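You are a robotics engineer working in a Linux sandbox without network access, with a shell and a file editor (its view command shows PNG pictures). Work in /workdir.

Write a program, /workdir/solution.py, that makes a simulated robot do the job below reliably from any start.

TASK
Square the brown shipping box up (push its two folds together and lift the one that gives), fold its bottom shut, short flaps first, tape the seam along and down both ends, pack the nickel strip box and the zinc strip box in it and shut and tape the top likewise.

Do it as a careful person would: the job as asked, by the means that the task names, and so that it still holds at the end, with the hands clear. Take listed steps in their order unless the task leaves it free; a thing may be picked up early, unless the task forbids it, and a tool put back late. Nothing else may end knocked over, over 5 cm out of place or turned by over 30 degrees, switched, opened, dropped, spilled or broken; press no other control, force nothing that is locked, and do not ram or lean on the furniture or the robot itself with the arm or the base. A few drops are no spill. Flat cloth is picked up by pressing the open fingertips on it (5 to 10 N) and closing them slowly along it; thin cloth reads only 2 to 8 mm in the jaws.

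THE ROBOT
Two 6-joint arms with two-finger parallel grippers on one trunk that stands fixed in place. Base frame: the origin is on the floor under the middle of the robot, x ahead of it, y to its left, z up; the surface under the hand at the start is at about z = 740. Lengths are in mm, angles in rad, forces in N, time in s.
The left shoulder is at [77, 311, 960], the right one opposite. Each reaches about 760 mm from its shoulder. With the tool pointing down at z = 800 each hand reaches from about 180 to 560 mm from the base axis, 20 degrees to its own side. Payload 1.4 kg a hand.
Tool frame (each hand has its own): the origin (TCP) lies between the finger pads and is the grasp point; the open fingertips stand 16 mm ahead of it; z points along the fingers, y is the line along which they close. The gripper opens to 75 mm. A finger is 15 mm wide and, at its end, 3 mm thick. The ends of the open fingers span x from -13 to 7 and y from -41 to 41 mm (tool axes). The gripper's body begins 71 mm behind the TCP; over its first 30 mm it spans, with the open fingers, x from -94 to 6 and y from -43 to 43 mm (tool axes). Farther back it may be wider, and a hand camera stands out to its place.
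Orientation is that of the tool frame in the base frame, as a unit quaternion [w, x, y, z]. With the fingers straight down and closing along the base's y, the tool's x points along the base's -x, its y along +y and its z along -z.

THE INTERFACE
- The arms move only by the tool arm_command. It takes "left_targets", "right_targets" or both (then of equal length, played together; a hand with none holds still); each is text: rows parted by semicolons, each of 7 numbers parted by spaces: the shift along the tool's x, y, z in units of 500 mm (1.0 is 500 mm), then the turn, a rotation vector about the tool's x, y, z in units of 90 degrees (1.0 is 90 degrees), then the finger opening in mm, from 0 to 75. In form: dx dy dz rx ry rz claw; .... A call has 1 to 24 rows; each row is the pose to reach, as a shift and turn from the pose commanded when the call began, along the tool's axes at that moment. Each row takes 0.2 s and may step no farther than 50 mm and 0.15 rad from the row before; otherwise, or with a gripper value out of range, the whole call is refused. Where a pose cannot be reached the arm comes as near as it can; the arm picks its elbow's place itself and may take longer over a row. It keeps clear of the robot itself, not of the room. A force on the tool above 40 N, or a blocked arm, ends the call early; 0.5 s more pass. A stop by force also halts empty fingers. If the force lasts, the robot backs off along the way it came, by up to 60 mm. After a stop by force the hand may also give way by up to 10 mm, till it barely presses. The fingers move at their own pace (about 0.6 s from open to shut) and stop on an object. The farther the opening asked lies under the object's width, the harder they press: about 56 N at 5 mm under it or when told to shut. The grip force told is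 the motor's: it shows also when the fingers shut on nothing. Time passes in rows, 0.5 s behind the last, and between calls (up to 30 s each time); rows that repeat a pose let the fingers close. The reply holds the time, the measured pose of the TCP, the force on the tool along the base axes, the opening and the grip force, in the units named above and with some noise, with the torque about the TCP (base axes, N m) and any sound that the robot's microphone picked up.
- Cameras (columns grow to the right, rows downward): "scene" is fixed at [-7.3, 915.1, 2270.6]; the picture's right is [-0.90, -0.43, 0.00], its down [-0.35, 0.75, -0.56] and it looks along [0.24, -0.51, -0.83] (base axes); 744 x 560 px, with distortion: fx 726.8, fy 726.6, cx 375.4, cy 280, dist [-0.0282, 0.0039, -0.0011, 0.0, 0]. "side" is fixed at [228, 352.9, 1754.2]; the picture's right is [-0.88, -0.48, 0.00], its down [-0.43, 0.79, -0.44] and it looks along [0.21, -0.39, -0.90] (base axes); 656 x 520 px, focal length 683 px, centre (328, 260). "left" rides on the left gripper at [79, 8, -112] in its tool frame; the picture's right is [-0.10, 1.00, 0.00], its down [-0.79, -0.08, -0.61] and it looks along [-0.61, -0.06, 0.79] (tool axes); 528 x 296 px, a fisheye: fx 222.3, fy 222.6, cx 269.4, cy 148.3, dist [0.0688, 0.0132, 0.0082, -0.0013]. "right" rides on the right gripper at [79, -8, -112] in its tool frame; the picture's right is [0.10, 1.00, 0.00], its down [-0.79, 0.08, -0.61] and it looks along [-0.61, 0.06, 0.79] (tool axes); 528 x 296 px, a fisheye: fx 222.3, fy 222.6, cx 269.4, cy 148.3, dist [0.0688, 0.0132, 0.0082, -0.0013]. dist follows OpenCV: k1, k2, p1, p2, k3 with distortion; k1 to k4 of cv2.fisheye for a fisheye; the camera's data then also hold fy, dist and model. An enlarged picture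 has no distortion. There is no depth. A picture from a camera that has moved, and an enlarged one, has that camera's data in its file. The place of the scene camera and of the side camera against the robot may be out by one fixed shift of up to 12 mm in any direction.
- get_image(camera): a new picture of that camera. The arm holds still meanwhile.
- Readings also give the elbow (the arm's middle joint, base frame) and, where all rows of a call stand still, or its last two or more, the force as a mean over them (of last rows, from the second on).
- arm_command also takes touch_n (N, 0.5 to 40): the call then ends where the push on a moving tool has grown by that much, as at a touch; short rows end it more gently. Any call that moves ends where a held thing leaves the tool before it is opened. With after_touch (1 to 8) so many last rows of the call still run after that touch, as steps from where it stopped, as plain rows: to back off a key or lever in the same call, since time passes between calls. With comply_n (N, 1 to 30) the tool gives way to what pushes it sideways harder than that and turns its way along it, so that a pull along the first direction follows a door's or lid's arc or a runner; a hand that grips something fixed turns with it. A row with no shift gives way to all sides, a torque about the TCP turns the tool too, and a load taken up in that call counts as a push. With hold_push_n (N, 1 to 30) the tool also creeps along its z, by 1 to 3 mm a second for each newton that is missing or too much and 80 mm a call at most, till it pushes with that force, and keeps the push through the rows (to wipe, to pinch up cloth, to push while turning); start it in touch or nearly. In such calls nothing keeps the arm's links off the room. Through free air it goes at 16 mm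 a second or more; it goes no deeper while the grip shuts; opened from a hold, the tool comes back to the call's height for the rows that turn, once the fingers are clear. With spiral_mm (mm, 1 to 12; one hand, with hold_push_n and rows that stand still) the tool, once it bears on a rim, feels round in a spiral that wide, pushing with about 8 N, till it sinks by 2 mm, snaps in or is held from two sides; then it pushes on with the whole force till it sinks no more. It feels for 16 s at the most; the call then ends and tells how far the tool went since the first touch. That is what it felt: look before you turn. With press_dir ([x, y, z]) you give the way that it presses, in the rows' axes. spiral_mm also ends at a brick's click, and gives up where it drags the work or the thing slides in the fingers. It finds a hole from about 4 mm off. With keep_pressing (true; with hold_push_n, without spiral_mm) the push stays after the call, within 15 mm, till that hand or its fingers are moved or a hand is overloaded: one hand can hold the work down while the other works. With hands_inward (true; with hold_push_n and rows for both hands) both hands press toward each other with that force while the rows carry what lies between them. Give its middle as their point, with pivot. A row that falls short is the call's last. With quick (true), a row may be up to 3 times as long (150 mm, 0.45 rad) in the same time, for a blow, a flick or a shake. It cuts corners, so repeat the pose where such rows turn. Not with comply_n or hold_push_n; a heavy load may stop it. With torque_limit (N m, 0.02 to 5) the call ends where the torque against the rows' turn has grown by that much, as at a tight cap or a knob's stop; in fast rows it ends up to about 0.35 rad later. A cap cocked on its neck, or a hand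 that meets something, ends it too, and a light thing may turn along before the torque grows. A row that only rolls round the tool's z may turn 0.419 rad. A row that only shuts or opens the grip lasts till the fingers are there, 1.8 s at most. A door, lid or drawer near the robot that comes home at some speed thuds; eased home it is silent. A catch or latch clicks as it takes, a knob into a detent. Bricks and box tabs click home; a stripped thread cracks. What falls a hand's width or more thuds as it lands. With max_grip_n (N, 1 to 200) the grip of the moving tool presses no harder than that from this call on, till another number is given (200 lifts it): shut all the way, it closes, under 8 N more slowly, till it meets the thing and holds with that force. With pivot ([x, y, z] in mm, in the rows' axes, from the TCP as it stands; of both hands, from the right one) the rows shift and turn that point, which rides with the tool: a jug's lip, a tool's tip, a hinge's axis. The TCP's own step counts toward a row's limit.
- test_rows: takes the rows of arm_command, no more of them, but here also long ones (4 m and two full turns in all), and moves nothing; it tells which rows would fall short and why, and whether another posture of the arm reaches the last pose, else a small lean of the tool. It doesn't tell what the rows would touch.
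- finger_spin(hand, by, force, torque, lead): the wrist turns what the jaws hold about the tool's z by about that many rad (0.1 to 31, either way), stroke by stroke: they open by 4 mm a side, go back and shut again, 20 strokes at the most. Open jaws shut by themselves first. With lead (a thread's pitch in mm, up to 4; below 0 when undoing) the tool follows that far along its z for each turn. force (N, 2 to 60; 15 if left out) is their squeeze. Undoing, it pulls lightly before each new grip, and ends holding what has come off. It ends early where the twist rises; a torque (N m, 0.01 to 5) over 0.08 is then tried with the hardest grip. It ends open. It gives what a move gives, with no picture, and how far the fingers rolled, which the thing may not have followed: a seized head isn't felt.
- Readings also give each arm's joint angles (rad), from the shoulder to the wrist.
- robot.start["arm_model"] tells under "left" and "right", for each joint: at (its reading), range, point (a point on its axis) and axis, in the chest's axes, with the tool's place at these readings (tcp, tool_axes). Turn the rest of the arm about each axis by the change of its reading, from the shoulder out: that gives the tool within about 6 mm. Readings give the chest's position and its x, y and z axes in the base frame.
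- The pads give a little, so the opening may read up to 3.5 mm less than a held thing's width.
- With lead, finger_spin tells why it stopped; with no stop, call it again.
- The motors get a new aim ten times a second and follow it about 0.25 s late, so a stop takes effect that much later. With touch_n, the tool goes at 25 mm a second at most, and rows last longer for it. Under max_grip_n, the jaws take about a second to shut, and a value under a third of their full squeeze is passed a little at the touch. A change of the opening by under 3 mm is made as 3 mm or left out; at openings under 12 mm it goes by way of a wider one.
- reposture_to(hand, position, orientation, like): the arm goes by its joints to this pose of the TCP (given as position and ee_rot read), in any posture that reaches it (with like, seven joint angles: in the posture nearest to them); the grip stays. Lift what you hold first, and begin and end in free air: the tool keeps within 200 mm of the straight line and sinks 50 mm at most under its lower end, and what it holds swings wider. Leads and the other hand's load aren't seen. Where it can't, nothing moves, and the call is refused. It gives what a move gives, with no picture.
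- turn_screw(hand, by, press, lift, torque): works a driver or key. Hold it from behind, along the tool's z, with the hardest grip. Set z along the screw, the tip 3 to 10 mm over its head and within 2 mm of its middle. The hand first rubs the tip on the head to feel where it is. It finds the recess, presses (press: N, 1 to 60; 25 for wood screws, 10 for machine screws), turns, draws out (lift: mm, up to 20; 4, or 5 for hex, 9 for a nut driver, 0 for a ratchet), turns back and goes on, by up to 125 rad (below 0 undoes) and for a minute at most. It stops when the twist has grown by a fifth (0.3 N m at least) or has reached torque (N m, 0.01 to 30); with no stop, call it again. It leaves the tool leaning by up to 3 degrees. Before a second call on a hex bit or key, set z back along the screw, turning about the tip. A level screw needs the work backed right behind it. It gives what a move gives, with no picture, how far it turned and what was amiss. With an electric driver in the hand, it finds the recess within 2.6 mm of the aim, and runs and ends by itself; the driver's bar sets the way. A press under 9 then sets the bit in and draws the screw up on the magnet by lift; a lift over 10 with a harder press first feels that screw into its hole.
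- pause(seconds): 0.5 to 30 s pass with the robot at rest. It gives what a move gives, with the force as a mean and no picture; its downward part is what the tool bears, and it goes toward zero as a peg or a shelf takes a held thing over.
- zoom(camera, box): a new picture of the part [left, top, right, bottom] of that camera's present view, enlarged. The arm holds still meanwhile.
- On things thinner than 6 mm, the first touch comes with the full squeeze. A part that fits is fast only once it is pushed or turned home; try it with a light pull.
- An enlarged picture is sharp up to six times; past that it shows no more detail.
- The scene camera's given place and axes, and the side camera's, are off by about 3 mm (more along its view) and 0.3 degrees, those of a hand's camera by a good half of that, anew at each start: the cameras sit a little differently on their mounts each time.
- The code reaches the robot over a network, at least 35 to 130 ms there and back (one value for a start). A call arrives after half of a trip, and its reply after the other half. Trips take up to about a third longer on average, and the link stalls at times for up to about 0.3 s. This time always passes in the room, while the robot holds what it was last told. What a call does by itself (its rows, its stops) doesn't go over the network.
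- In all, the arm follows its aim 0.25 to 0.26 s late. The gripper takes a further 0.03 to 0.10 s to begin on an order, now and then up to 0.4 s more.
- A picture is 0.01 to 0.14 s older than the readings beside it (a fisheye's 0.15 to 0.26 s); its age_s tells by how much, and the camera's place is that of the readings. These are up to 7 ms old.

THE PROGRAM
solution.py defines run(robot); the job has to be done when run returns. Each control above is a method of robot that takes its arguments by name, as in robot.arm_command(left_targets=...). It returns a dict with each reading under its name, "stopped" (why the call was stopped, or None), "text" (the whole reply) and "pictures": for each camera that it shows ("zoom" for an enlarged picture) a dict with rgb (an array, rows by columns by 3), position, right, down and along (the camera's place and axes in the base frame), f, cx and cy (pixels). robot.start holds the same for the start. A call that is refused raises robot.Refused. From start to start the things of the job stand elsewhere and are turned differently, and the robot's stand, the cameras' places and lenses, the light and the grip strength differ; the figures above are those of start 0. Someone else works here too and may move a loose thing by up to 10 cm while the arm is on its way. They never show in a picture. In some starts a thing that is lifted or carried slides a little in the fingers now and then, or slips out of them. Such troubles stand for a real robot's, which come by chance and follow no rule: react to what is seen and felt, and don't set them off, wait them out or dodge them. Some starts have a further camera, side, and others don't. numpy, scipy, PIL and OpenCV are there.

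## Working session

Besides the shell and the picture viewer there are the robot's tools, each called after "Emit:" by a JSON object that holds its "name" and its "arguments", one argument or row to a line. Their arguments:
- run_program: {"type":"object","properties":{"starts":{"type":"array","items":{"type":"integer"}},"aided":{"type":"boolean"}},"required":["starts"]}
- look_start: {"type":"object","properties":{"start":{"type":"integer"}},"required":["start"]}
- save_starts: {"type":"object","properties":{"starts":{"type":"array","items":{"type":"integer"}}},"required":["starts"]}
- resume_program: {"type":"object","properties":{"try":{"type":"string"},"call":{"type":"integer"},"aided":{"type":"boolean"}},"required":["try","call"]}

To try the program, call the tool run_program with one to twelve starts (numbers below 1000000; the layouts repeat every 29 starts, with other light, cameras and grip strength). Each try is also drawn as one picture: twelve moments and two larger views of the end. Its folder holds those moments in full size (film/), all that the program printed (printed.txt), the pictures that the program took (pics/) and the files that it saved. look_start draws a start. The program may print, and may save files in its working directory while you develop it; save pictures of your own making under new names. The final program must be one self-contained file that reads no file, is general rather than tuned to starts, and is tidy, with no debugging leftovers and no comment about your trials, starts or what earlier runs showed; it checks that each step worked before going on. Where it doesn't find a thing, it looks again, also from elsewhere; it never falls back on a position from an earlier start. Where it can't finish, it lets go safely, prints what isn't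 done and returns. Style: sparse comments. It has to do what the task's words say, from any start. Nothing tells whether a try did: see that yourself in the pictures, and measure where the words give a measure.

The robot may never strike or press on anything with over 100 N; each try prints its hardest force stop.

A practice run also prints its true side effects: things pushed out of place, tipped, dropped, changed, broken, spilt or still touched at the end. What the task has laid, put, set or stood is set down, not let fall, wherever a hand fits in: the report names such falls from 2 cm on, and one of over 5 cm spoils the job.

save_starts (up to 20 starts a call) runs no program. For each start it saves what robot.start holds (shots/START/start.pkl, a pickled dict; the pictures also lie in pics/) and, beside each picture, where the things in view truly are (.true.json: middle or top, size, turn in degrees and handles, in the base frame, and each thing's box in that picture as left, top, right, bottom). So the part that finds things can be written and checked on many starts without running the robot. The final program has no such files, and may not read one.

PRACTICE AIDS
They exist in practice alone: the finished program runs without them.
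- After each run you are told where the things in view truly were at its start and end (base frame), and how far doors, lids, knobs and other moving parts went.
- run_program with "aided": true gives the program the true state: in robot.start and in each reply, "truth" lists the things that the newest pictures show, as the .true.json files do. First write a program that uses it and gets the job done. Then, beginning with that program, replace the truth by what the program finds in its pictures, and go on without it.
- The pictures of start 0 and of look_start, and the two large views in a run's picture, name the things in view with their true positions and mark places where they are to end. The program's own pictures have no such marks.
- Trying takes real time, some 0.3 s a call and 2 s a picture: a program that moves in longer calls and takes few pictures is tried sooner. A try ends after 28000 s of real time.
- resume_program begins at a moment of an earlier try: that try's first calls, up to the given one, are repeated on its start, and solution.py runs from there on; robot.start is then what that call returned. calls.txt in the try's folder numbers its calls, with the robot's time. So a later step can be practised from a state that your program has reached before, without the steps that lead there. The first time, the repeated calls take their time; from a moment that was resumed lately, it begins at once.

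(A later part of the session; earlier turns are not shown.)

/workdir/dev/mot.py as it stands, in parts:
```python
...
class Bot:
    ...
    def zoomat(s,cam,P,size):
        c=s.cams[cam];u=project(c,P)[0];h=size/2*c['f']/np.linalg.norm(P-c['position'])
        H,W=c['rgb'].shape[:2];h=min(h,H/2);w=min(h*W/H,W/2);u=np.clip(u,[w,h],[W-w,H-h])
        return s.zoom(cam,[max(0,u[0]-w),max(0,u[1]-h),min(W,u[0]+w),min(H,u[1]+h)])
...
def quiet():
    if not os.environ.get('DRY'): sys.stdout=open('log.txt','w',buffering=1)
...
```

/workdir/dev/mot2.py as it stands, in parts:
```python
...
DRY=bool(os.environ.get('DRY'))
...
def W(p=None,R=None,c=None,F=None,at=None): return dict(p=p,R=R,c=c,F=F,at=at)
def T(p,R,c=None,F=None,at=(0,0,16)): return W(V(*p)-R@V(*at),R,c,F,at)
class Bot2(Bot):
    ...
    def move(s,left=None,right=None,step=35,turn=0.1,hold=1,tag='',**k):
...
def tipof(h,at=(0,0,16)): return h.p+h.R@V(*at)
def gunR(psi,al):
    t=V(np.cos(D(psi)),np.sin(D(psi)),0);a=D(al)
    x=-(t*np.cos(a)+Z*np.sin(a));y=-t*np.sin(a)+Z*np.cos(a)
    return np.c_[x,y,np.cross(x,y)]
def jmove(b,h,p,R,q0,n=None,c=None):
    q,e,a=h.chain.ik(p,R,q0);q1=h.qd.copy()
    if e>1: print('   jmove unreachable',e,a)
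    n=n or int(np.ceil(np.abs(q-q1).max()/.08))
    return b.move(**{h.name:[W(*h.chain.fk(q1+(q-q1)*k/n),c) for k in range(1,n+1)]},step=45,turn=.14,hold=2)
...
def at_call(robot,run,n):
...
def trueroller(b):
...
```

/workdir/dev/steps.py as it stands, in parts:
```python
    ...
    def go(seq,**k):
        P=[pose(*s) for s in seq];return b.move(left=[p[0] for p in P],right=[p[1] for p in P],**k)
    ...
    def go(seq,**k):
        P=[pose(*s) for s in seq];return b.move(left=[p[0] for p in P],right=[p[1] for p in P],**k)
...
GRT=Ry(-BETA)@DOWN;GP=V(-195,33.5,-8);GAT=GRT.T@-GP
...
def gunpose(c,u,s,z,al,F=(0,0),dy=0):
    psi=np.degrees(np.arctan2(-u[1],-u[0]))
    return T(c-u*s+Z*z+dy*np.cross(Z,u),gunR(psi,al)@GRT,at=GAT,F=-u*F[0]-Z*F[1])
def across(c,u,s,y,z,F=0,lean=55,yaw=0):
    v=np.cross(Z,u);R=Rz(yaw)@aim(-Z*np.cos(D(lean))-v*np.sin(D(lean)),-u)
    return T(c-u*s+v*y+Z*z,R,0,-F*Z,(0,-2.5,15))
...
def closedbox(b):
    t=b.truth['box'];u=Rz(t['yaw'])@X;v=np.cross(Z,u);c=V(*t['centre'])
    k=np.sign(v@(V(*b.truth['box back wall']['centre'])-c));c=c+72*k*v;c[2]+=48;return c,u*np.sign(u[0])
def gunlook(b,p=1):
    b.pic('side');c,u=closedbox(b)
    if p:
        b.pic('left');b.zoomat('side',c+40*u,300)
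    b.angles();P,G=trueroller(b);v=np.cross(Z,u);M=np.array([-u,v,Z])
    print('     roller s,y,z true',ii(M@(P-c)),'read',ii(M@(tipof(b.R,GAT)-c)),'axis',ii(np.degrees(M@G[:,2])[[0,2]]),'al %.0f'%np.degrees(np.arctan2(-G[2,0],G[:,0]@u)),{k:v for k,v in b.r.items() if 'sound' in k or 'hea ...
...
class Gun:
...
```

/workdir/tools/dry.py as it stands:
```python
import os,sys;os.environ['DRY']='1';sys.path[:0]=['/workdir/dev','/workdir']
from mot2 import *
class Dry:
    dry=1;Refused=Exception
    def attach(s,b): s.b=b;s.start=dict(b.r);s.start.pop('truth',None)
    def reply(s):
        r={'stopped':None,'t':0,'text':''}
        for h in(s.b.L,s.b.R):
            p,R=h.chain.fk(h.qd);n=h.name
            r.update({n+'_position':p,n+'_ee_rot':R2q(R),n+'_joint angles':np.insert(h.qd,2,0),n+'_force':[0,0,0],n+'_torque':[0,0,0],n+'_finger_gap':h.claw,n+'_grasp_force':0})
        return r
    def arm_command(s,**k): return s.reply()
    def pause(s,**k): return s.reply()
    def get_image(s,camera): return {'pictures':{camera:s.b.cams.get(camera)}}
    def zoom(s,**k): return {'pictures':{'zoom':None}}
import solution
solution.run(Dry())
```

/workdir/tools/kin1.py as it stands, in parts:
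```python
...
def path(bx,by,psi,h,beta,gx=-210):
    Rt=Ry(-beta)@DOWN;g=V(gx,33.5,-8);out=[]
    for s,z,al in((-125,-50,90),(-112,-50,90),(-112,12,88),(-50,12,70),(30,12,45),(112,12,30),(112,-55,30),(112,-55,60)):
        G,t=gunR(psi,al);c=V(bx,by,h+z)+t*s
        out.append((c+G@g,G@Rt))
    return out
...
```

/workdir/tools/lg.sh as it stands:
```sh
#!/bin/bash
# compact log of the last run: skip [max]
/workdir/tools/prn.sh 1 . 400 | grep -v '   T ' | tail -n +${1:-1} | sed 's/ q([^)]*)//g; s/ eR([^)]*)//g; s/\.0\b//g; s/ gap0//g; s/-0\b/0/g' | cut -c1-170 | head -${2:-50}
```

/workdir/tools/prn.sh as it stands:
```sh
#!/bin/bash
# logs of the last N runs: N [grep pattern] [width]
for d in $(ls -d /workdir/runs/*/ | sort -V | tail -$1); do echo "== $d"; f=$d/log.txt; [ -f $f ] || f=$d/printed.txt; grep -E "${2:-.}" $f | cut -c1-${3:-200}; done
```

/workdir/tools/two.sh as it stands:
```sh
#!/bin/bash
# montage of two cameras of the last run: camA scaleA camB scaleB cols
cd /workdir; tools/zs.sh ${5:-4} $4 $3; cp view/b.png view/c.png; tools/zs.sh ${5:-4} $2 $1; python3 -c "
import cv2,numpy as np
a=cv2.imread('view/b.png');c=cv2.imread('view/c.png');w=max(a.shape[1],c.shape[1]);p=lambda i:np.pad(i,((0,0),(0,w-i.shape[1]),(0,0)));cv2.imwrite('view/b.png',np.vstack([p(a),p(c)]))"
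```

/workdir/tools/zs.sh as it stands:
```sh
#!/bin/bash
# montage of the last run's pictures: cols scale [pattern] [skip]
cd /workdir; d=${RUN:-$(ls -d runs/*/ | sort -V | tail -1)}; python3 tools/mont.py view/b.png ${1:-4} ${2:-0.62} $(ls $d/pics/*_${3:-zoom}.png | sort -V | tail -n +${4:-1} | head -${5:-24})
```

View /workdir/view/b.png

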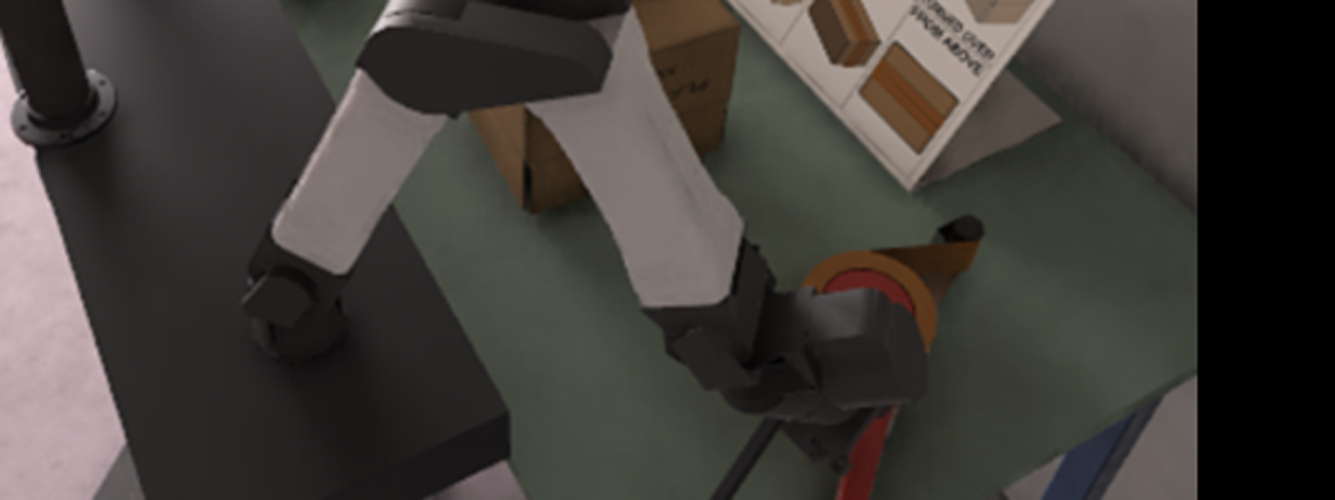

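```bash
cd /workdir; cp solution.py dev/exp_stroke.py; cat > solution.py <<'E'
import sys;sys.path.insert(0,'/workdir/dev')
from steps import *
def run(robot):
    quiet();b=at_call(robot,54,158);L,R=b.L,b.R
    g=b.truth['red tape gun'];print(g);G=Rz(g['yaw']);C=V(*g['centre'])+G@V(141.5,-50.5,0);P=C+G@GP
    for d in(75,60,45,30,15,0):
        b.move(right=W(P-G@GRT[:,2]*d),step=8,hold=2);b.pic('right');b.pic('side');b.zoomat('side',P,350);print(R.tq)
E
python3 tools/dry.py | grep -E '!|rror'
```

```text
(no output)
```

Emit:
{"name": "resume_program", "arguments": {
  "try": "054_start26",
  "call": 158,
  "aided": true
}}

```text
start 26: the program ran to its end; ended at 332 s after 24 calls; force stops 0; side effects: ct carton back bottom is still touched; ct carton front bottom is still touched; picture: runs/055_start26/film.png
truly, at the start (base frame, mm): brown shipping box middle [350.0, -105.0, 742.0], turned -90.0 degrees; nickel strip box middle [361.0, 136.0, 758.0], turned 115.0 degrees; brown shipping box inside top [310.0, -105.0, 813.0], turned -90.0 degrees; zinc strip box middle [473.0, 180.0, 758.0], turned 133.0 degrees; brown shipping box left bottom flap middle [273.0, -75.0, 748.0], turned to 0.0 degrees (shut 90.0, open 0.0); brown shipping box front bottom flap middle [269.0, -105.0, 742.0], turned to 0.0 degrees (shut 90.0, open 0.0); brown shipping box left wall middle [350.0, -75.0, 748.0], turned to 2.0 degrees (shut 90.0, open 0.0); brown shipping box back bottom flap middle [269.0, -245.0, 751.0], turned to 0.0 degrees (shut 90.0, open 0.0); brown shipping box back wall middle [350.0, -245.0, 751.0], turned to 178.0 degrees (shut 90.0, open 0.0); brown shipping box left top flap middle [427.0, -75.0, 748.0], turned to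 0.0 degrees (shut 90.0, open 0.0); brown shipping box front top flap middle [431.0, -105.0, 742.0], turned to 0.0 degrees (shut 90.0, open 0.0); brown shipping box right bottom flap middle [273.0, -275.0, 744.0], turned to -0.0 degrees (shut 90.0, open 0.0); brown shipping box right wall middle [350.0, -275.0, 744.0], turned to 2.0 degrees (shut 90.0, open 0.0); brown shipping box back top flap middle [431.0, -245.0, 751.0], turned to 0.0 degrees (shut 90.0, open 0.0); brown shipping box right top flap middle [428.0, -275.0, 744.0], turned to -0.0 degrees (shut 90.0, open 0.0); red tape gun middle [389.0, -488.0, 769.0], turned 5.0 degrees
truly, at the end (base frame, mm): brown shipping box middle [404.0, -67.0, 856.0], turned 176.0 degrees; nickel strip box middle [246.0, 212.0, 758.0], turned 180.0 degrees; brown shipping box inside top [399.0, -138.0, 896.0], turned 176.0 degrees; zinc strip box middle [519.0, 223.0, 758.0], turned 179.0 degrees; brown shipping box right bottom flap middle [334.0, -133.0, 898.0], turned to 90.0 degrees (shut 90.0, open 0.0); brown shipping box right wall middle [299.0, -132.0, 856.0], turned to 90.8 degrees (shut 90.0, open 0.0); brown shipping box front bottom flap middle [402.0, -102.0, 905.0], turned to 85.7 degrees (shut 90.0, open 0.0); red tape gun middle [389.0, -487.0, 769.0], turned 5.0 degrees; brown shipping box back bottom flap middle [399.0, -175.0, 902.0], turned to 90.4 degrees (shut 90.0, open 0.0); brown shipping box back wall middle [397.0, -210.0, 856.0], turned to 89.2 degrees (shut 90.0, open 0.0); brown shipping box left bottom flap middle [466.0, -143.0, 898.0], turned to 90.0 degrees (shut 90.0, open 0.0); brown shipping box right top flap middle [299.0, -132.0, 779.0], turned to -0.0 degrees (shut 90.0, open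 0.0); brown shipping box front top flap middle [404.0, -67.0, 775.0], turned to 1.2 degrees (shut 90.0, open 0.0); brown shipping box back top flap middle [397.0, -209.0, 775.0], turned to 1.4 degrees (shut 90.0, open 0.0); brown shipping box left top flap middle [502.0, -145.0, 779.0], turned to -0.0 degrees (shut 90.0, open 0.0); box leaflet middle [714.0, -135.0, 873.0], turned -90.0 degrees
truly, parts that move: brown shipping box left bottom flap turns from 90 (shut) to 0 (open) degrees: 0 at the start, 0 to 90 on the way, 90 at the end; brown shipping box front bottom flap turns from 90 (shut) to 0 (open) degrees: 0 at the start, 0 to 85.7 on the way, 85.7 at the end; brown shipping box left wall turns from 90 (shut) to 0 (open) degrees: 2 at the start, 2 to 2 on the way, 2 at the end; brown shipping box back bottom flap turns from 90 (shut) to 0 (open) degrees: 0 at the start, 0 to 90.4 on the way, 90.4 at the end; brown shipping box back wall turns from 90 (shut) to 0 (open) degrees: 178 at the start, 89.2 to 178 on the way, 89.2 at the end; brown shipping box left top flap turns from 90 (shut) to 0 (open) degrees: 0 at the start, 0 to 0 on the way, -0 at the end; brown shipping box front top flap turns from 90 (shut) to 0 (open) degrees: 0 at the start, 0 to 1.3 on the way, 1.2 at the end; brown shipping box right bottom flap turns from 90 (shut) to 0 (open) degrees: -0 at the start, -0 to 90 on the way, 90 at the end
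```

```bash
cd /workdir; cat runs/055*/log.txt; tools/two.sh zoom 0.6 right 0.75 3
```

```text
{'name': 'red tape gun', 'centre': [389.0, -488.0, 769.0], 'size': [307.0, 125.0, 58.0], 'yaw': 5.0, 'tilt': 0, 'foot_top_z': [740.0, 798.0], 'handles': [[297.0, -513.0, 769.0]]}
159  r p(292,-510,821) e(-2,3,-2) eR(1,0,0) f(-0,-1,2) gap60 q(-51,10,136,14,62,-51)  
[0.07 0.01 0.08]
163  r p(299,-510,808) e(-4,3,-2) eR(1,1,0) f(-1,-1,2) gap60 q(-50,13,136,10,62,-50)  
[0.05 0.04 0.06]
167  r p(308,-509,794) e(-3,3,-4) eR(1,1,-0) f(-2,-0,2) gap60 q(-48,16,136,6,63,-48)  
[0.02 0.04 0.07]
171  r p(317,-508,784) e(-3,3,-2) eR(0,0,0) f(-3,2,1) gap60 q(-47,19,136,3,63,-47)  
[0.04 0.01 0.09]
175  r p(328,-510,773) e(-0,1,-0) eR(-0,0,-0) f(-3,2,1) gap60 q(-46,22,135,-1,64,-45)  
[0.07 0.02 0.12]
179  r p(335,-509,763) e(-3,1,2) eR(1,1,-1) f(-5,3,5) gap60 q(-45,25,134,-3,64,-43)  
[-0.08  0.03 -0.02]
```

View /workdir/view/b.png

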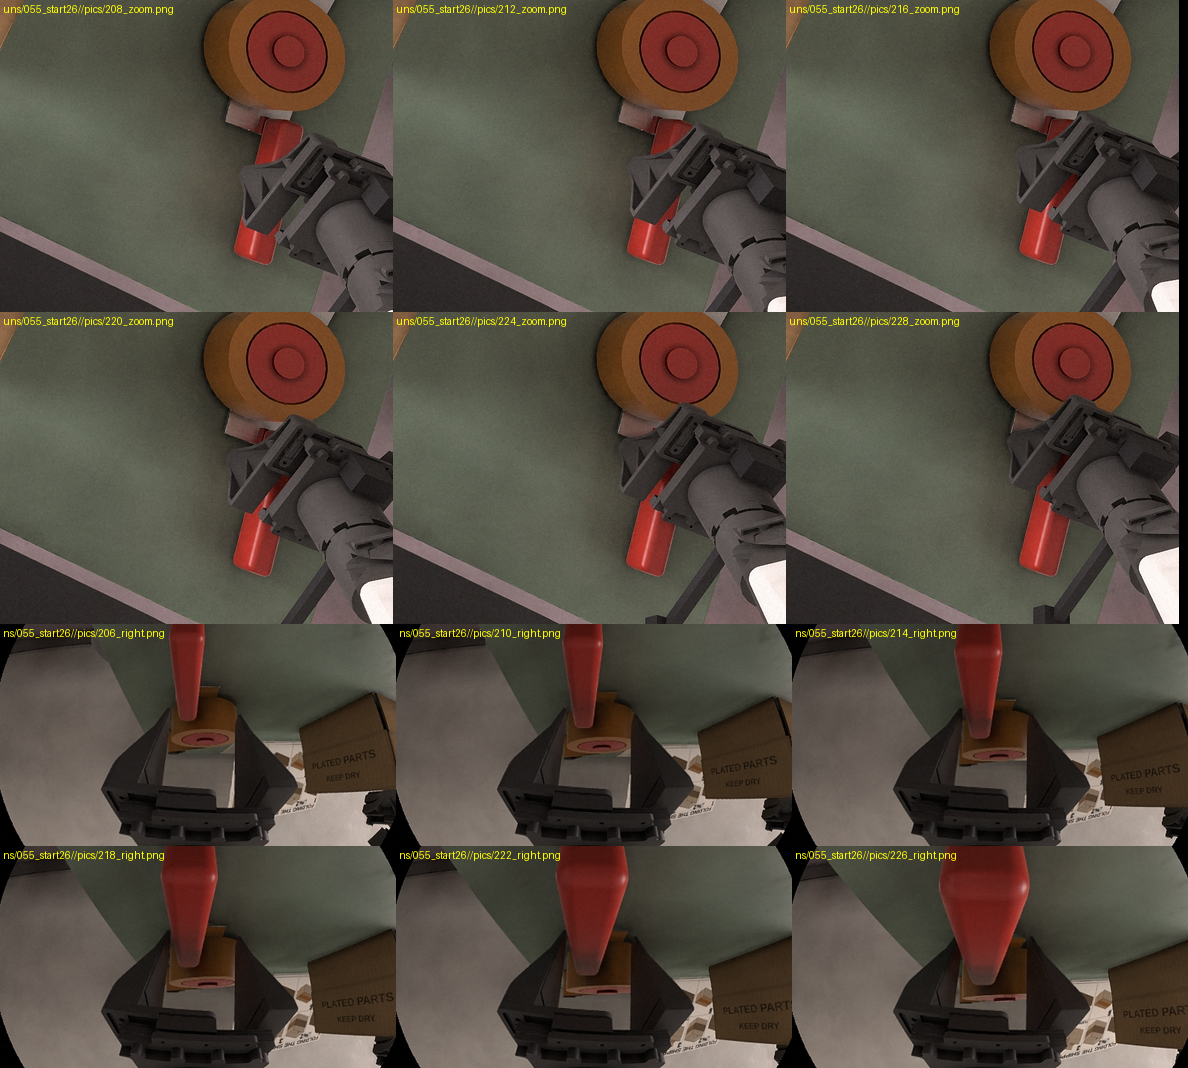

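```bash
cd /workdir; cat > solution.py <<'E'
import sys;sys.path.insert(0,'/workdir/dev')
from steps import *
def run(robot):
    quiet();b=at_call(robot,55,182);L,R=b.L,b.R
    P=R.gp.copy();b.move(right=W(P-8*Y),hold=2)
    b.move(right=W(c=0),hold=4)
    R.mass=.45;R.com=GRT.T@(V(-110,55,0)-GP)
    b.move(right=W(P+180*Z),step=15,hold=2)
    c,u=closedbox(b);print(c,u)
    w=gunpose(c,u,-140,20,80);jmove(b,R,w['p'],w['R'],D(V(0,40,60,70,30,90)))
    g=Gun(b,c,u)
    def look():
        if not DRY: gunlook(b)
    g.go(-135,-55,85);look();g.go(-118,-55,85);g.go(-116,-55,85,0,5,0,hold=3);look()
    for z in(-40,-25,-10,0): g.go(-116,z,83,0)
    for a in(30,60,90): g.go(-104-12*np.cos(D(a)),12*np.sin(D(a))+2,80-a/9,a,3)
    look()
    for x in range(-90,-9,20): g.go(x,12,70-(x+104)*.15,90,5)
    look()
    b.move(left=[across(c,u,70,-9,0,0),across(c,u,70,5,25),across(c,u,10,52,20),across(c,u,0,52,2),across(c,u,0,52,0,12)],step=12,hold=2);look()
    for x in(10,30,50,70,90,104): g.go(x,12,70-(x+104)*.15,90,5)
    for a in(120,150,180): g.go(104-12*np.cos(D(a)),12*np.sin(D(a)),38,a,3)
    look()
    for z in(-15,-30,-45,-60): g.go(116,z,38,180)
    look()
    for al in(45,52,59,66): g.go(116,-60,al,180,pull=2,gain=0)
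    look()
    g.go(135,-50,60);g.go(140,30,60);look()
E
python3 tools/dry.py | grep -E 'rror'
```

```text
(no output)
```

Emit:
{"name": "resume_program", "arguments": {
  "try": "055_start26",
  "call": 182,
  "aided": true
}}

```text
start 26: the program ran to its end; ended at 411 s after 68 calls; force stops 0; side effects: ct carton front bottom is still touched; ct gun is still touched; picture: runs/056_start26/film.png
truly, at the start (base frame, mm): brown shipping box middle [350.0, -105.0, 742.0], turned -90.0 degrees; nickel strip box middle [361.0, 136.0, 758.0], turned 115.0 degrees; brown shipping box inside top [310.0, -105.0, 813.0], turned -90.0 degrees; zinc strip box middle [473.0, 180.0, 758.0], turned 133.0 degrees; brown shipping box left bottom flap middle [273.0, -75.0, 748.0], turned to 0.0 degrees (shut 90.0, open 0.0); brown shipping box front bottom flap middle [269.0, -105.0, 742.0], turned to 0.0 degrees (shut 90.0, open 0.0); brown shipping box left wall middle [350.0, -75.0, 748.0], turned to 2.0 degrees (shut 90.0, open 0.0); brown shipping box back bottom flap middle [269.0, -245.0, 751.0], turned to 0.0 degrees (shut 90.0, open 0.0); brown shipping box back wall middle [350.0, -245.0, 751.0], turned to 178.0 degrees (shut 90.0, open 0.0); brown shipping box left top flap middle [427.0, -75.0, 748.0], turned to 0.0 degrees (shut 90.0, open 0.0); brown shipping box front top flap middle [431.0, -105.0, 742.0], turned to 0.0 degrees (shut 90.0, open 0.0); brown shipping box right bottom flap middle [273.0, -275.0, 744.0], turned to -0.0 degrees (shut 90.0, open 0.0); brown shipping box right wall middle [350.0, -275.0, 744.0], turned to 2.0 degrees (shut 90.0, open 0.0); brown shipping box back top flap middle [431.0, -245.0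, 751.0], turned to 0.0 degrees (shut 90.0, open 0.0); brown shipping box right top flap middle [428.0, -275.0, 744.0], turned to -0.0 degrees (shut 90.0, open 0.0); red tape gun middle [389.0, -488.0, 769.0], turned 5.0 degrees
truly, at the end (base frame, mm): brown shipping box middle [407.0, -52.0, 856.0], turned 174.0 degrees; nickel strip box middle [246.0, 212.0, 758.0], turned 180.0 degrees; brown shipping box inside top [399.0, -124.0, 896.0], turned 174.0 degrees; zinc strip box middle [519.0, 223.0, 758.0], turned 179.0 degrees; brown shipping box front bottom flap middle [403.0, -88.0, 902.0], turned to 90.3 degrees (shut 90.0, open 0.0); red tape gun middle [232.0, -144.0, 1079.0], turned -34.0 degrees; brown shipping box right bottom flap middle [337.0, -115.0, 898.0], turned to 90.0 degrees (shut 90.0, open 0.0); brown shipping box left bottom flap middle [468.0, -133.0, 898.0], turned to 90.0 degrees (shut 90.0, open 0.0); brown shipping box back bottom flap middle [401.0, -167.0, 923.0], turned to 53.2 degrees (shut 90.0, open 0.0); brown shipping box right wall middle [301.0, -113.0, 856.0], turned to 92.6 degrees (shut 90.0, open 0.0); brown shipping box left wall middle [504.0, -135.0, 856.0], turned to 92.6 degrees (shut 90.0, open 0.0); brown shipping box back wall middle [398.0, -196.0, 856.0], turned to 87.4 degrees (shut 90.0, open 0.0); brown shipping box front top flap middle [407.0, -55.0, 775.0], turned to 3.5 degrees (shut 90.0, open 0.0); brown shipping box right top flap middle [301.0, -113.0, 779.0], turned to -0.0 degrees (shut 90.0, open 0.0); brown shipping box back top flap middle [398.0, -197.0, 775.0], turned to -1.0 degrees (shut 90.0, open 0.0); box leaflet middle [714.0, -135.0, 873.0], turned -90.0 degrees
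truly, parts that move: brown shipping box left bottom flap turns from 90 (shut) to 0 (open) degrees: 0 at the start, 0 to 90 on the way, 90 at the end; brown shipping box front bottom flap turns from 90 (shut) to 0 (open) degrees: 0 at the start, 0 to 90.3 on the way, 90.3 at the end; brown shipping box left wall turns from 90 (shut) to 0 (open) degrees: 2 at the start, 2 to 92.6 on the way, 92.6 at the end; brown shipping box back bottom flap turns from 90 (shut) to 0 (open) degrees: 0 at the start, 0 to 90.4 on the way, 53.2 at the end; brown shipping box back wall turns from 90 (shut) to 0 (open) degrees: 178 at the start, 87.4 to 178 on the way, 87.4 at the end; brown shipping box left top flap turns from 90 (shut) to 0 (open) degrees: 0 at the start, 0 to 0 on the way, -0 at the end; brown shipping box front top flap turns from 90 (shut) to 0 (open) degrees: 0 at the start, 0 to 3.9 on the way, 3.5 at the end; brown shipping box right bottom flap turns from 90 (shut) to 0 (open) degrees: -0 at the start, -0 to 90.1 on the way, 90 at the end
```

```bash
cd /workdir; tools/lg.sh 1 80 | grep -v '  !'; tools/two.sh zoom 0.6 left 0.75 4
```

```text
== /workdir/runs/056_start26/
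183  r p(333,-511,763) e(-4,6,2) f(-4,6,6) gap60  
184  r p(337,-516,762) e(0,1,1) f(-3,3,2) gap22  
185  r p(338,-511,940) e(1,-1,-2) f(0,-1,-7) gap22  
[ 398.98 -138.82  904.  ] [ 1.   0.07 0.  ]
187  r p(547,-138,1132) e(9,2,11) f(-8,2,-9) gap22  
188 goal (-135,0,-55) at (-134,2,-52) F [0.1  0.1 0.5] dF [0. 0.]   
   A wall 91/91 B l90 r90 f86 b90 T l0 r0 f1 b2 [404, -67, 856] 176 90
     roller s,y,z true (-127,3,-50) read (-134,2,-52) axis (2,-3) al 88 {}
192 goal (-118,0,-55) at (-124,5,-60) F [ 0.8 -1.6  2.2] dF [0. 0.]   
193 goal (-116,0,-55) at (-118,6,-61) F [ 5.6 -1.9  2.5] dF [ 1.8 -1.3]   
   A wall 91/91 B l90 r90 f86 b90 T l0 r0 f1 b2 [404, -67, 856] 176 90
     roller s,y,z true (-118,3,-61) read (-118,6,-61) axis (1,-3) al 87 {}
197 goal (-116,0,-40) at (-119,9,-30) F [ 4.1 -1.7  3.3] dF [ 0.7 -1.6]   
198 goal (-116,0,-25) at (-118,9,-11) F [ 3.9 -1.4  1.1] dF [-1.1 -1.5]   
199 goal (-116,0,-10) at (-110,8,7) F [ 3.1 0.4 -2.1] dF [-3.9 0.7]   
200 goal (-116,0,0) at (-108,7,8) F [ 3.3 0.7 -2.6] dF [-4.  0.7]   
201 goal (-114,0,8) at (-115,3,6) F [ 2.4 -1.6 -1.4] dF [-3.3 -1.3] rip  
202 goal (-110,0,12) at (-116,-6,7) F [ 2.  -1.4 -1.5] dF [-2.4 -1.3]   
203 goal (-104,0,14) at (-117,-11,8) F [ 1.8 -1.  -1.7] dF [-1.6 -1.1]   
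   A wall 91/91 B l90 r90 f86 b90 T l0 r0 f1 b2 [404, -67, 856] 176 90
     roller s,y,z true (-110,-13,5) read (-117,-11,8) axis (1,-1) al 72 {}
207 goal (-90,0,12) at (-114,-14,9) F [ 3.6 0.8 -3.4] dF [0.  0.9]   
208 goal (-70,0,12) at (-86,-20,15) F [ 2.6  2.7 -7.4] dF [0.3  1.6]   
209 goal (-50,0,12) at (-49,-6,16) F [ 0.9  4.4 -8.1] dF [-1.6  3.6]   
210 goal (-30,0,12) at (-33,1,17) F [ 0.9  4.2 -6.3] dF [-1.9  4. ]   
211 goal (-10,0,12) at (-10,6,18) F [ 0.7  3.7 -5.9] dF [-2.2  3.8]   
   A wall 91/91 B l90 r90 f86 b90 T l0 r0 f1 b1 [404, -67, 856] 176 90
     roller s,y,z true (-3,-24,13) read (-10,6,18) axis (2,4) al 58 {}
215  l p(369,-92,935) e(-34,-19,24) f(-4,3,0)  {'heard': 'snap'}
216  l p(403,-76,920) e(0,-3,9) f(-2,0,15)  
   A wall 91/91 B l90 r90 f90 b90 T l0 r0 f3 b-1 [406, -53, 856] 174 90
     roller s,y,z true (7,-24,12) read (3,6,18) axis (-1,2) al 60 {}
220 goal (10,0,12) at (29,24,18) F [-1.1  1.9 -6.4] dF [-3.6  2.5]   
221 goal (30,0,12) at (38,15,20) F [-2.3  2.  -6.8] dF [-4.   2.1]   
222 goal (50,0,12) at (51,10,22) F [-1.9  1.7 -6.4] dF [-4.   1.8]   
223 goal (70,0,12) at (66,7,23) F [-1.1  1.3 -5.9] dF [-4.   1.5]   
224 goal (90,0,12) at (86,6,23) F [-1.1  1.2 -5.9] dF [-4.   1.3]   
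225 goal (104,0,12) at (126,-10,-26) F [-3.   2.6 -3.6] dF [-4.   2.2] rip  
226 goal (110,0,10) at (113,-4,0) F [-1.8  1.9 -1.1] dF [-4.  2.]   
227 goal (114,0,6) at (103,-2,22) F [-3.6  3.7 -2.5] dF [-3.   3.2]   
228 goal (116,0,0) at (102,5,30) F [-4.5  5.1 -3.4] dF [0.6  4. ]   
   A wall 91/91 B l90 r90 f90 b53 T l0 r0 f3 b-1 [406, -53, 856] 174 90
     roller s,y,z true (107,-39,11) read (100,-12,30) axis (3,1) al 37 {}
232 goal (116,0,-15) at (101,16,25) F [-3.2  2.8 -4.4] dF [0.8 3.2]   
233 goal (116,0,-30) at (99,24,23) F [-5.5  3.4 -8.4] dF [4.  3.3]   
234 goal (116,0,-45) at (98,32,21) F [ -8.4   5.1 -14.5] dF [4. 4.]   
235 goal (116,0,-60) at (98,44,20) F [-11.8   7.5 -18.1] dF [4. 4.]   
   A wall 93/93 B l90 r90 f90 b51 T l0 r0 f4 b-1 [407, -52, 856] 174 90
     roller s,y,z true (93,-22,9) read (98,25,20) axis (0,2) al 28 {}
239 goal (116,0,-60) at (96,41,20) F [-16.1  12.2 -22.5] dF [4. 4.]   
240 goal (116,0,-60) at (98,48,16) F [-16.1  12.2 -25.8] dF [4. 4.]   
241 goal (116,0,-60) at (102,53,11) F [-14.3  11.2 -27.2] dF [4. 4.]   
242 goal (116,0,-60) at (110,37,-25) F [ -5.4   1.9 -11.5] dF [4. 4.]   
   A wall 93/93 B l90 r90 f90 b67 T l0 r0 f4 b-1 [407, -52, 856] 174 90
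     roller s,y,z true (115,-36,-24) read (110,18,-25) axis (-1,6) al 63 {}
246 goal (135,0,-50) at (128,2,-43) F [0.1  0.4 -1.2] dF [0. 0.]   
247 goal (140,0,30) at (134,3,30) F [ 2.2 -2.8  3.1] dF [0. 0.]   
   A wall 93/93 B l90 r90 f90 b53 T l0 r0 f4 b-1 [407, -52, 856] 174 90
     roller s,y,z true (144,-75,31) read (133,-17,30) axis (6,13) al 62 {}
```

View /workdir/view/b.png

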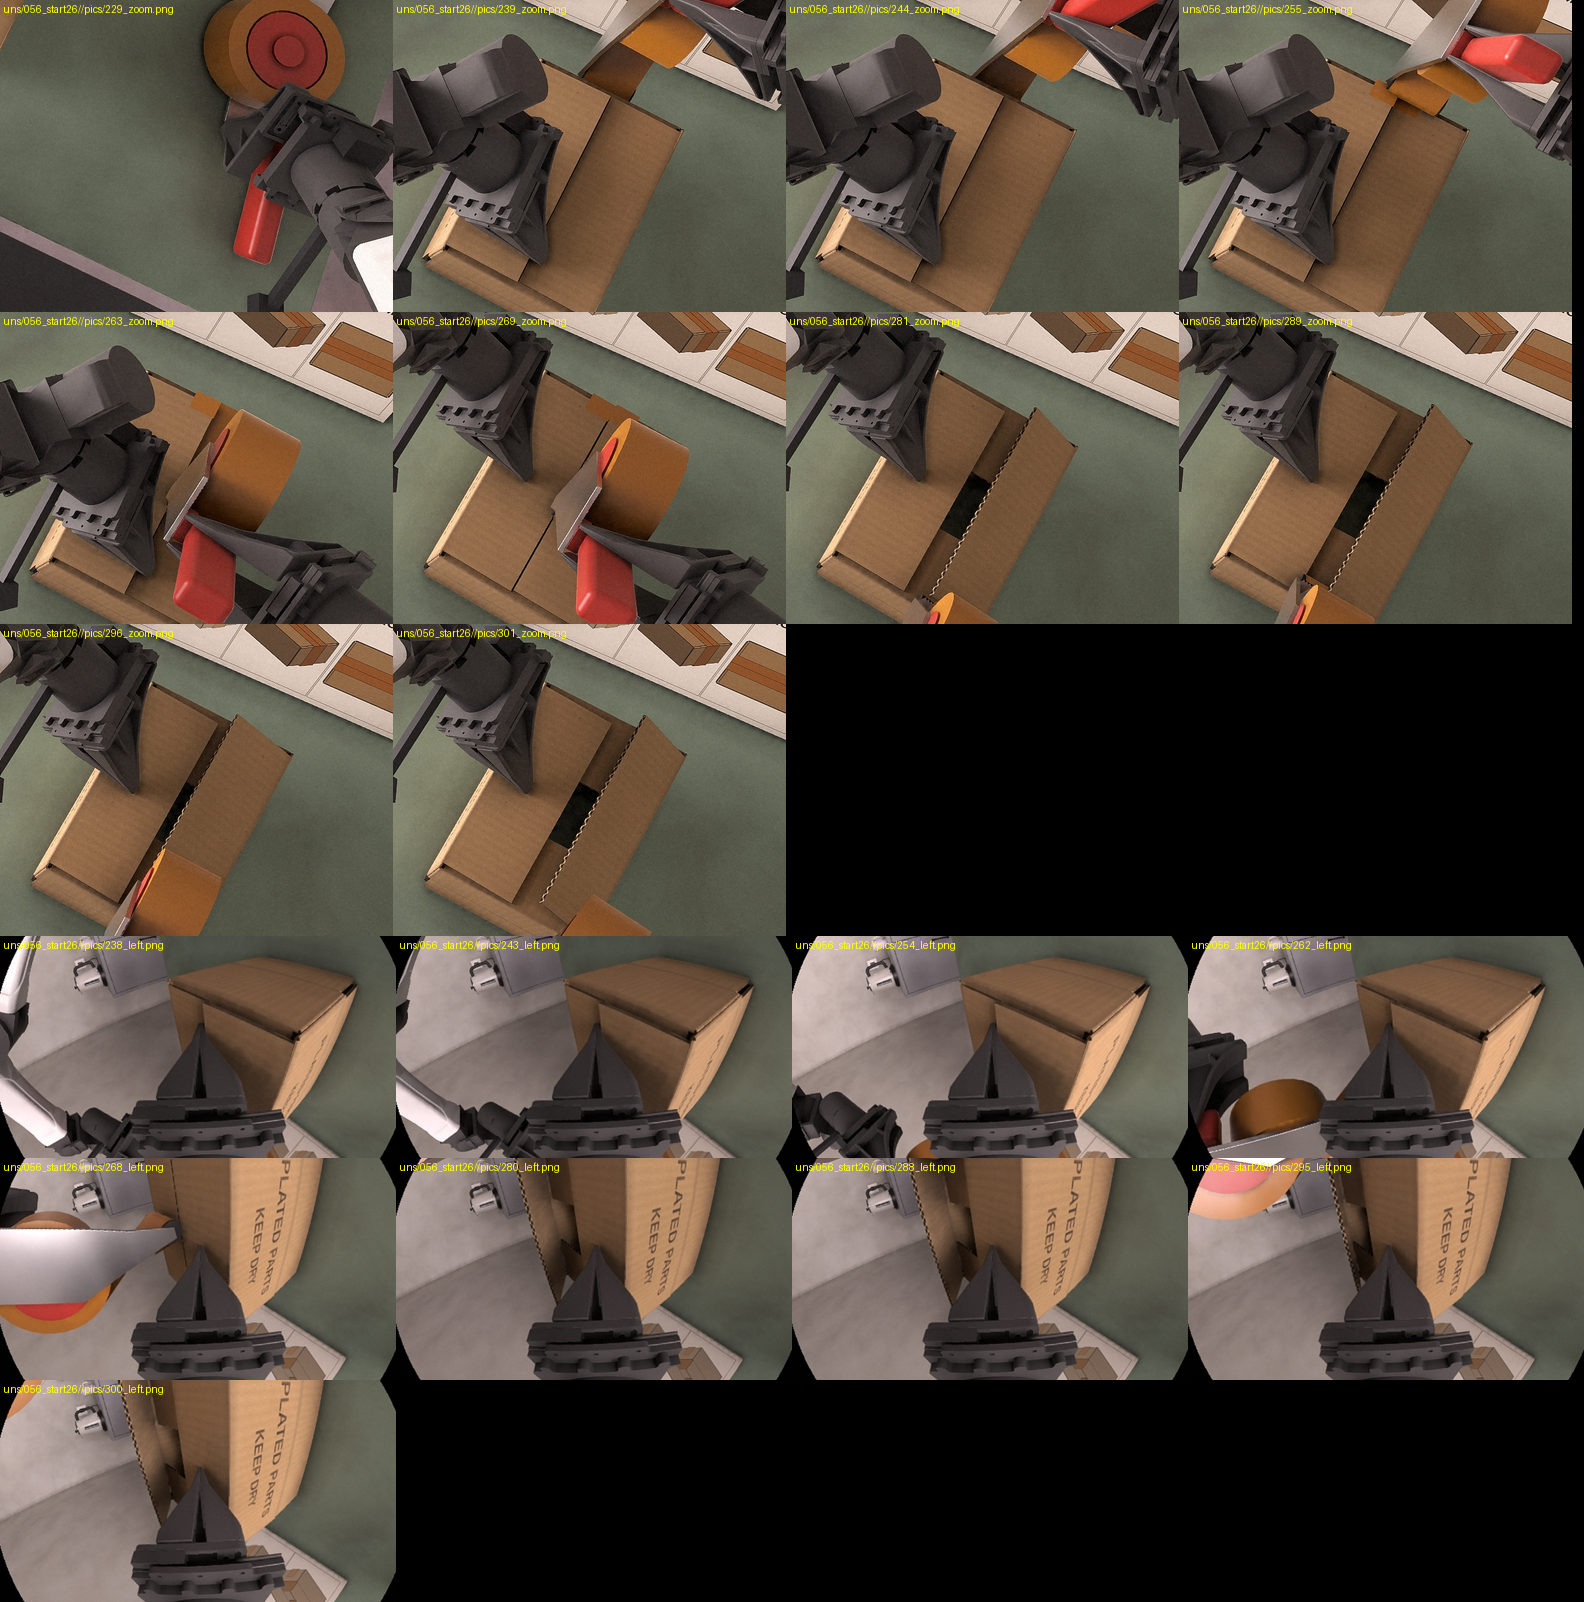

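```bash
cd /workdir; python3 -c "
import cv2,numpy as np
d='runs/056_start26/pics/'
a=[cv2.imread(d+n) for n in('255_zoom.png','263_zoom.png','269_zoom.png')]
a=[cv2.resize(i[0:330,200:600],None,fx=1.3,fy=1.3,interpolation=cv2.INTER_CUBIC) for i in a]
l=cv2.resize(cv2.imread(d+'268_left.png')[20:220,100:330],None,fx=2.2,fy=2.2,interpolation=cv2.INTER_CUBIC)
s=cv2.imread(d+'280_left.png')
t=np.hstack(a);l=np.pad(l,((0,0),(0,t.shape[1]-l.shape[1]),(0,0)))
cv2.imwrite('view/b.png',np.vstack([t,l]))"
```

```text
(no output)
```

View /workdir/view/b.png

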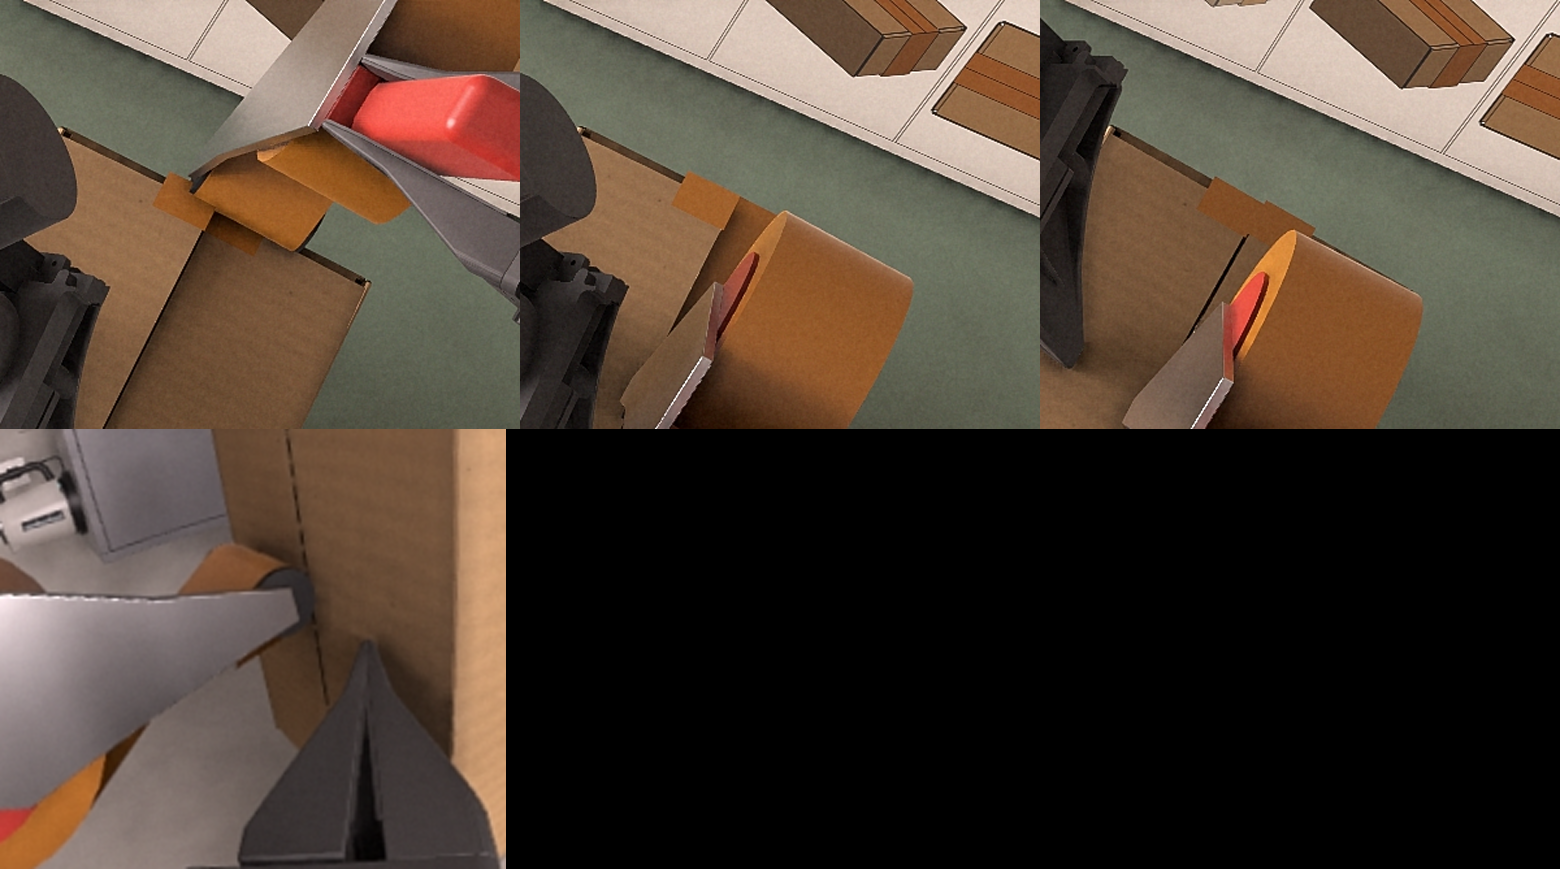

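```bash
cd /workdir; cat >> dev/steps.py <<'E'
HL=104;RR_=12;QA=np.pi/2*RR_
def path(g):
    # roller centre, by distance g from the middle of the top: point, inward normal, tangent (s,z)
    a=abs(g);k=1 if g>=0 else -1
    if a<=HL: p,t=V(a,RR_),0
    elif a<=HL+QA: t=(a-HL)/RR_;p=V(HL+RR_*np.sin(t),RR_*np.cos(t))
    else: t=np.pi/2;p=V(HL+RR_,-(a-HL-QA))
    return p*[k,1],-V(k*np.sin(t),np.cos(t)),V(np.cos(t),-k*np.sin(t))
def along(s,z):
    a=abs(s);k=1 if s>=0 else -1
    if a<=HL and z>-4: return s
    if z<=0: return k*(HL+QA-z)
    return k*(HL+RR_*np.arctan2(a-HL,z))
ALPHA=([-200,-135,-104,0,95,200],[85,84,72,55,37,37])
class Gun2:
    def __init__(s,b,c,u):
        s.b=b;s.frame(c,u);s.off=np.zeros(3);s.Ft=0;s.steer=0;s.Fv=0;s.g=None
    def frame(s,c,u): s.c,s.u=c,u;s.v=np.cross(Z,u);s.M=np.array([-u,s.v,Z])
    def pos(s): return s.M@(tipof(s.b.R,GAT)-s.c)+s.off
    def put(s,x,y,z,al,F=(0,0,0),n=None,hold=0,step=7):
        psi=np.degrees(np.arctan2(-s.u[1],-s.u[0]))
        w=T(s.c+s.M.T@(V(x,y,z)-s.off),Rz(-s.steer*n)@gunR(psi,al)@GRT if np.isscalar(n) else gunR(psi,al)@GRT,at=GAT,F=s.M.T@V(*F))
        if n is not None and not np.isscalar(n): w=T(s.c+s.M.T@(V(x,y,z)-s.off),rot(s.M.T@n,D(s.steer))@gunR(psi,al)@GRT,at=GAT,F=s.M.T@V(*F))
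        v,s.b.verbose=s.b.verbose,False;r=s.b.move(right=w,step=step,hold=hold);s.b.verbose=v
        if r.get('heard') or r['stopped']: print(s.b.n,'  **',r.get('heard'),r['stopped'])
        return r
    def look(s,zoom=False,fix=True):
        if DRY: return
        b=s.b;b.pic('side');c,u=closedbox(b)
        if zoom: b.zoomat('side',c+40*u,300);b.pic('left')
        P,G=trueroller(b)
        if fix: s.frame(c,u)
        t=s.M@(P-s.c);o=t-(s.pos()-s.off)
        if fix: s.off=o if s.g is None else (s.off+o)/2
        g=lambda n:b.truth.get('box '+n+' bottom flap',{}).get('now',np.nan)
        print('      true',ii(t),'off',ii(o),'axis',ii(np.degrees(s.M@G[:,2])[[0,2]]),'al %.0f'%np.degrees(np.arctan2(-G[2,0],G[:,0]@u)),'box',ii(c),'%.0f/%.0f'%(g('front'),g('back')))
    def roll(s,to,Fn=5,d=4,most=40,every=5):
        a=s.pos();g=along(a[0],a[2]);out=[]
        if DRY and s.g is not None: g=s.g
        for k in range(most):
            if g>=to-1: break
            p0,n0,_=path(g);en=np.clip((a[[0,2]]-p0)@n0,-6,6)*.7
            s.g=g+d;p,n,t=path(s.g);p=p+en*n;F=n*Fn+t*s.Ft
            s.steer=np.clip(a[1]*.8,-6,6)
            s.put(p[0],0,p[1],np.interp(s.g,*ALPHA),(F[0],s.Fv,F[1]),-V(n[0],0,n[1]))
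            a=s.pos();g=along(a[0],a[2]) if not DRY else s.g
            s.Ft=np.clip(s.Ft+np.clip(.12*(s.g-g),-1,.5),-1,6)
            out.append('%.0f/%.0f/%.0f:%.1f'%(g,a[1],(a[[0,2]]-path(g)[0])@path(g)[1],s.Ft))
            if len(out)==every: print(s.b.n,*out);out=[];s.look();a=s.pos();g=along(a[0],a[2]) if not DRY else s.g
        print(s.b.n,*out)
        return g>=to-1
E
cat > solution.py <<'E'
import sys;sys.path.insert(0,'/workdir/dev')
from steps import *
def run(robot):
    quiet();b=at_call(robot,56,191);L,R=b.L,b.R
    c,u=closedbox(b);g=Gun2(b,c,u);g.look()
    g.put(-126,0,-55,85,hold=2);g.look();g.put(-114,0,-55,85,hold=2);g.put(-114,0,-55,85,(5,0,0),hold=3);g.look()
    if not g.roll(-123): return
    if not g.roll(-95): return
    g.look(1)
    if not g.roll(-35): return
    g.look(1)
E
python3 tools/dry.py | grep -E '!|rror'; python3 - <<'E'
import sys;sys.path.insert(0,'/workdir/dev')
from steps import *
u=X;v=Y;M=np.array([-u,v,Z])
# steering sign: y>0 should turn the heading toward -v
print(rot(M.T@V(0,0,1),D(5))@(-u), rot(M.T@V(-1,0,0),D(5))@Z, rot(M.T@V(1,0,0),D(5))@-Z)
E
```

```text
[-1.   -0.09  0.  ] [ 0.   -0.09  1.  ] [ 0.   -0.09 -1.  ]
```

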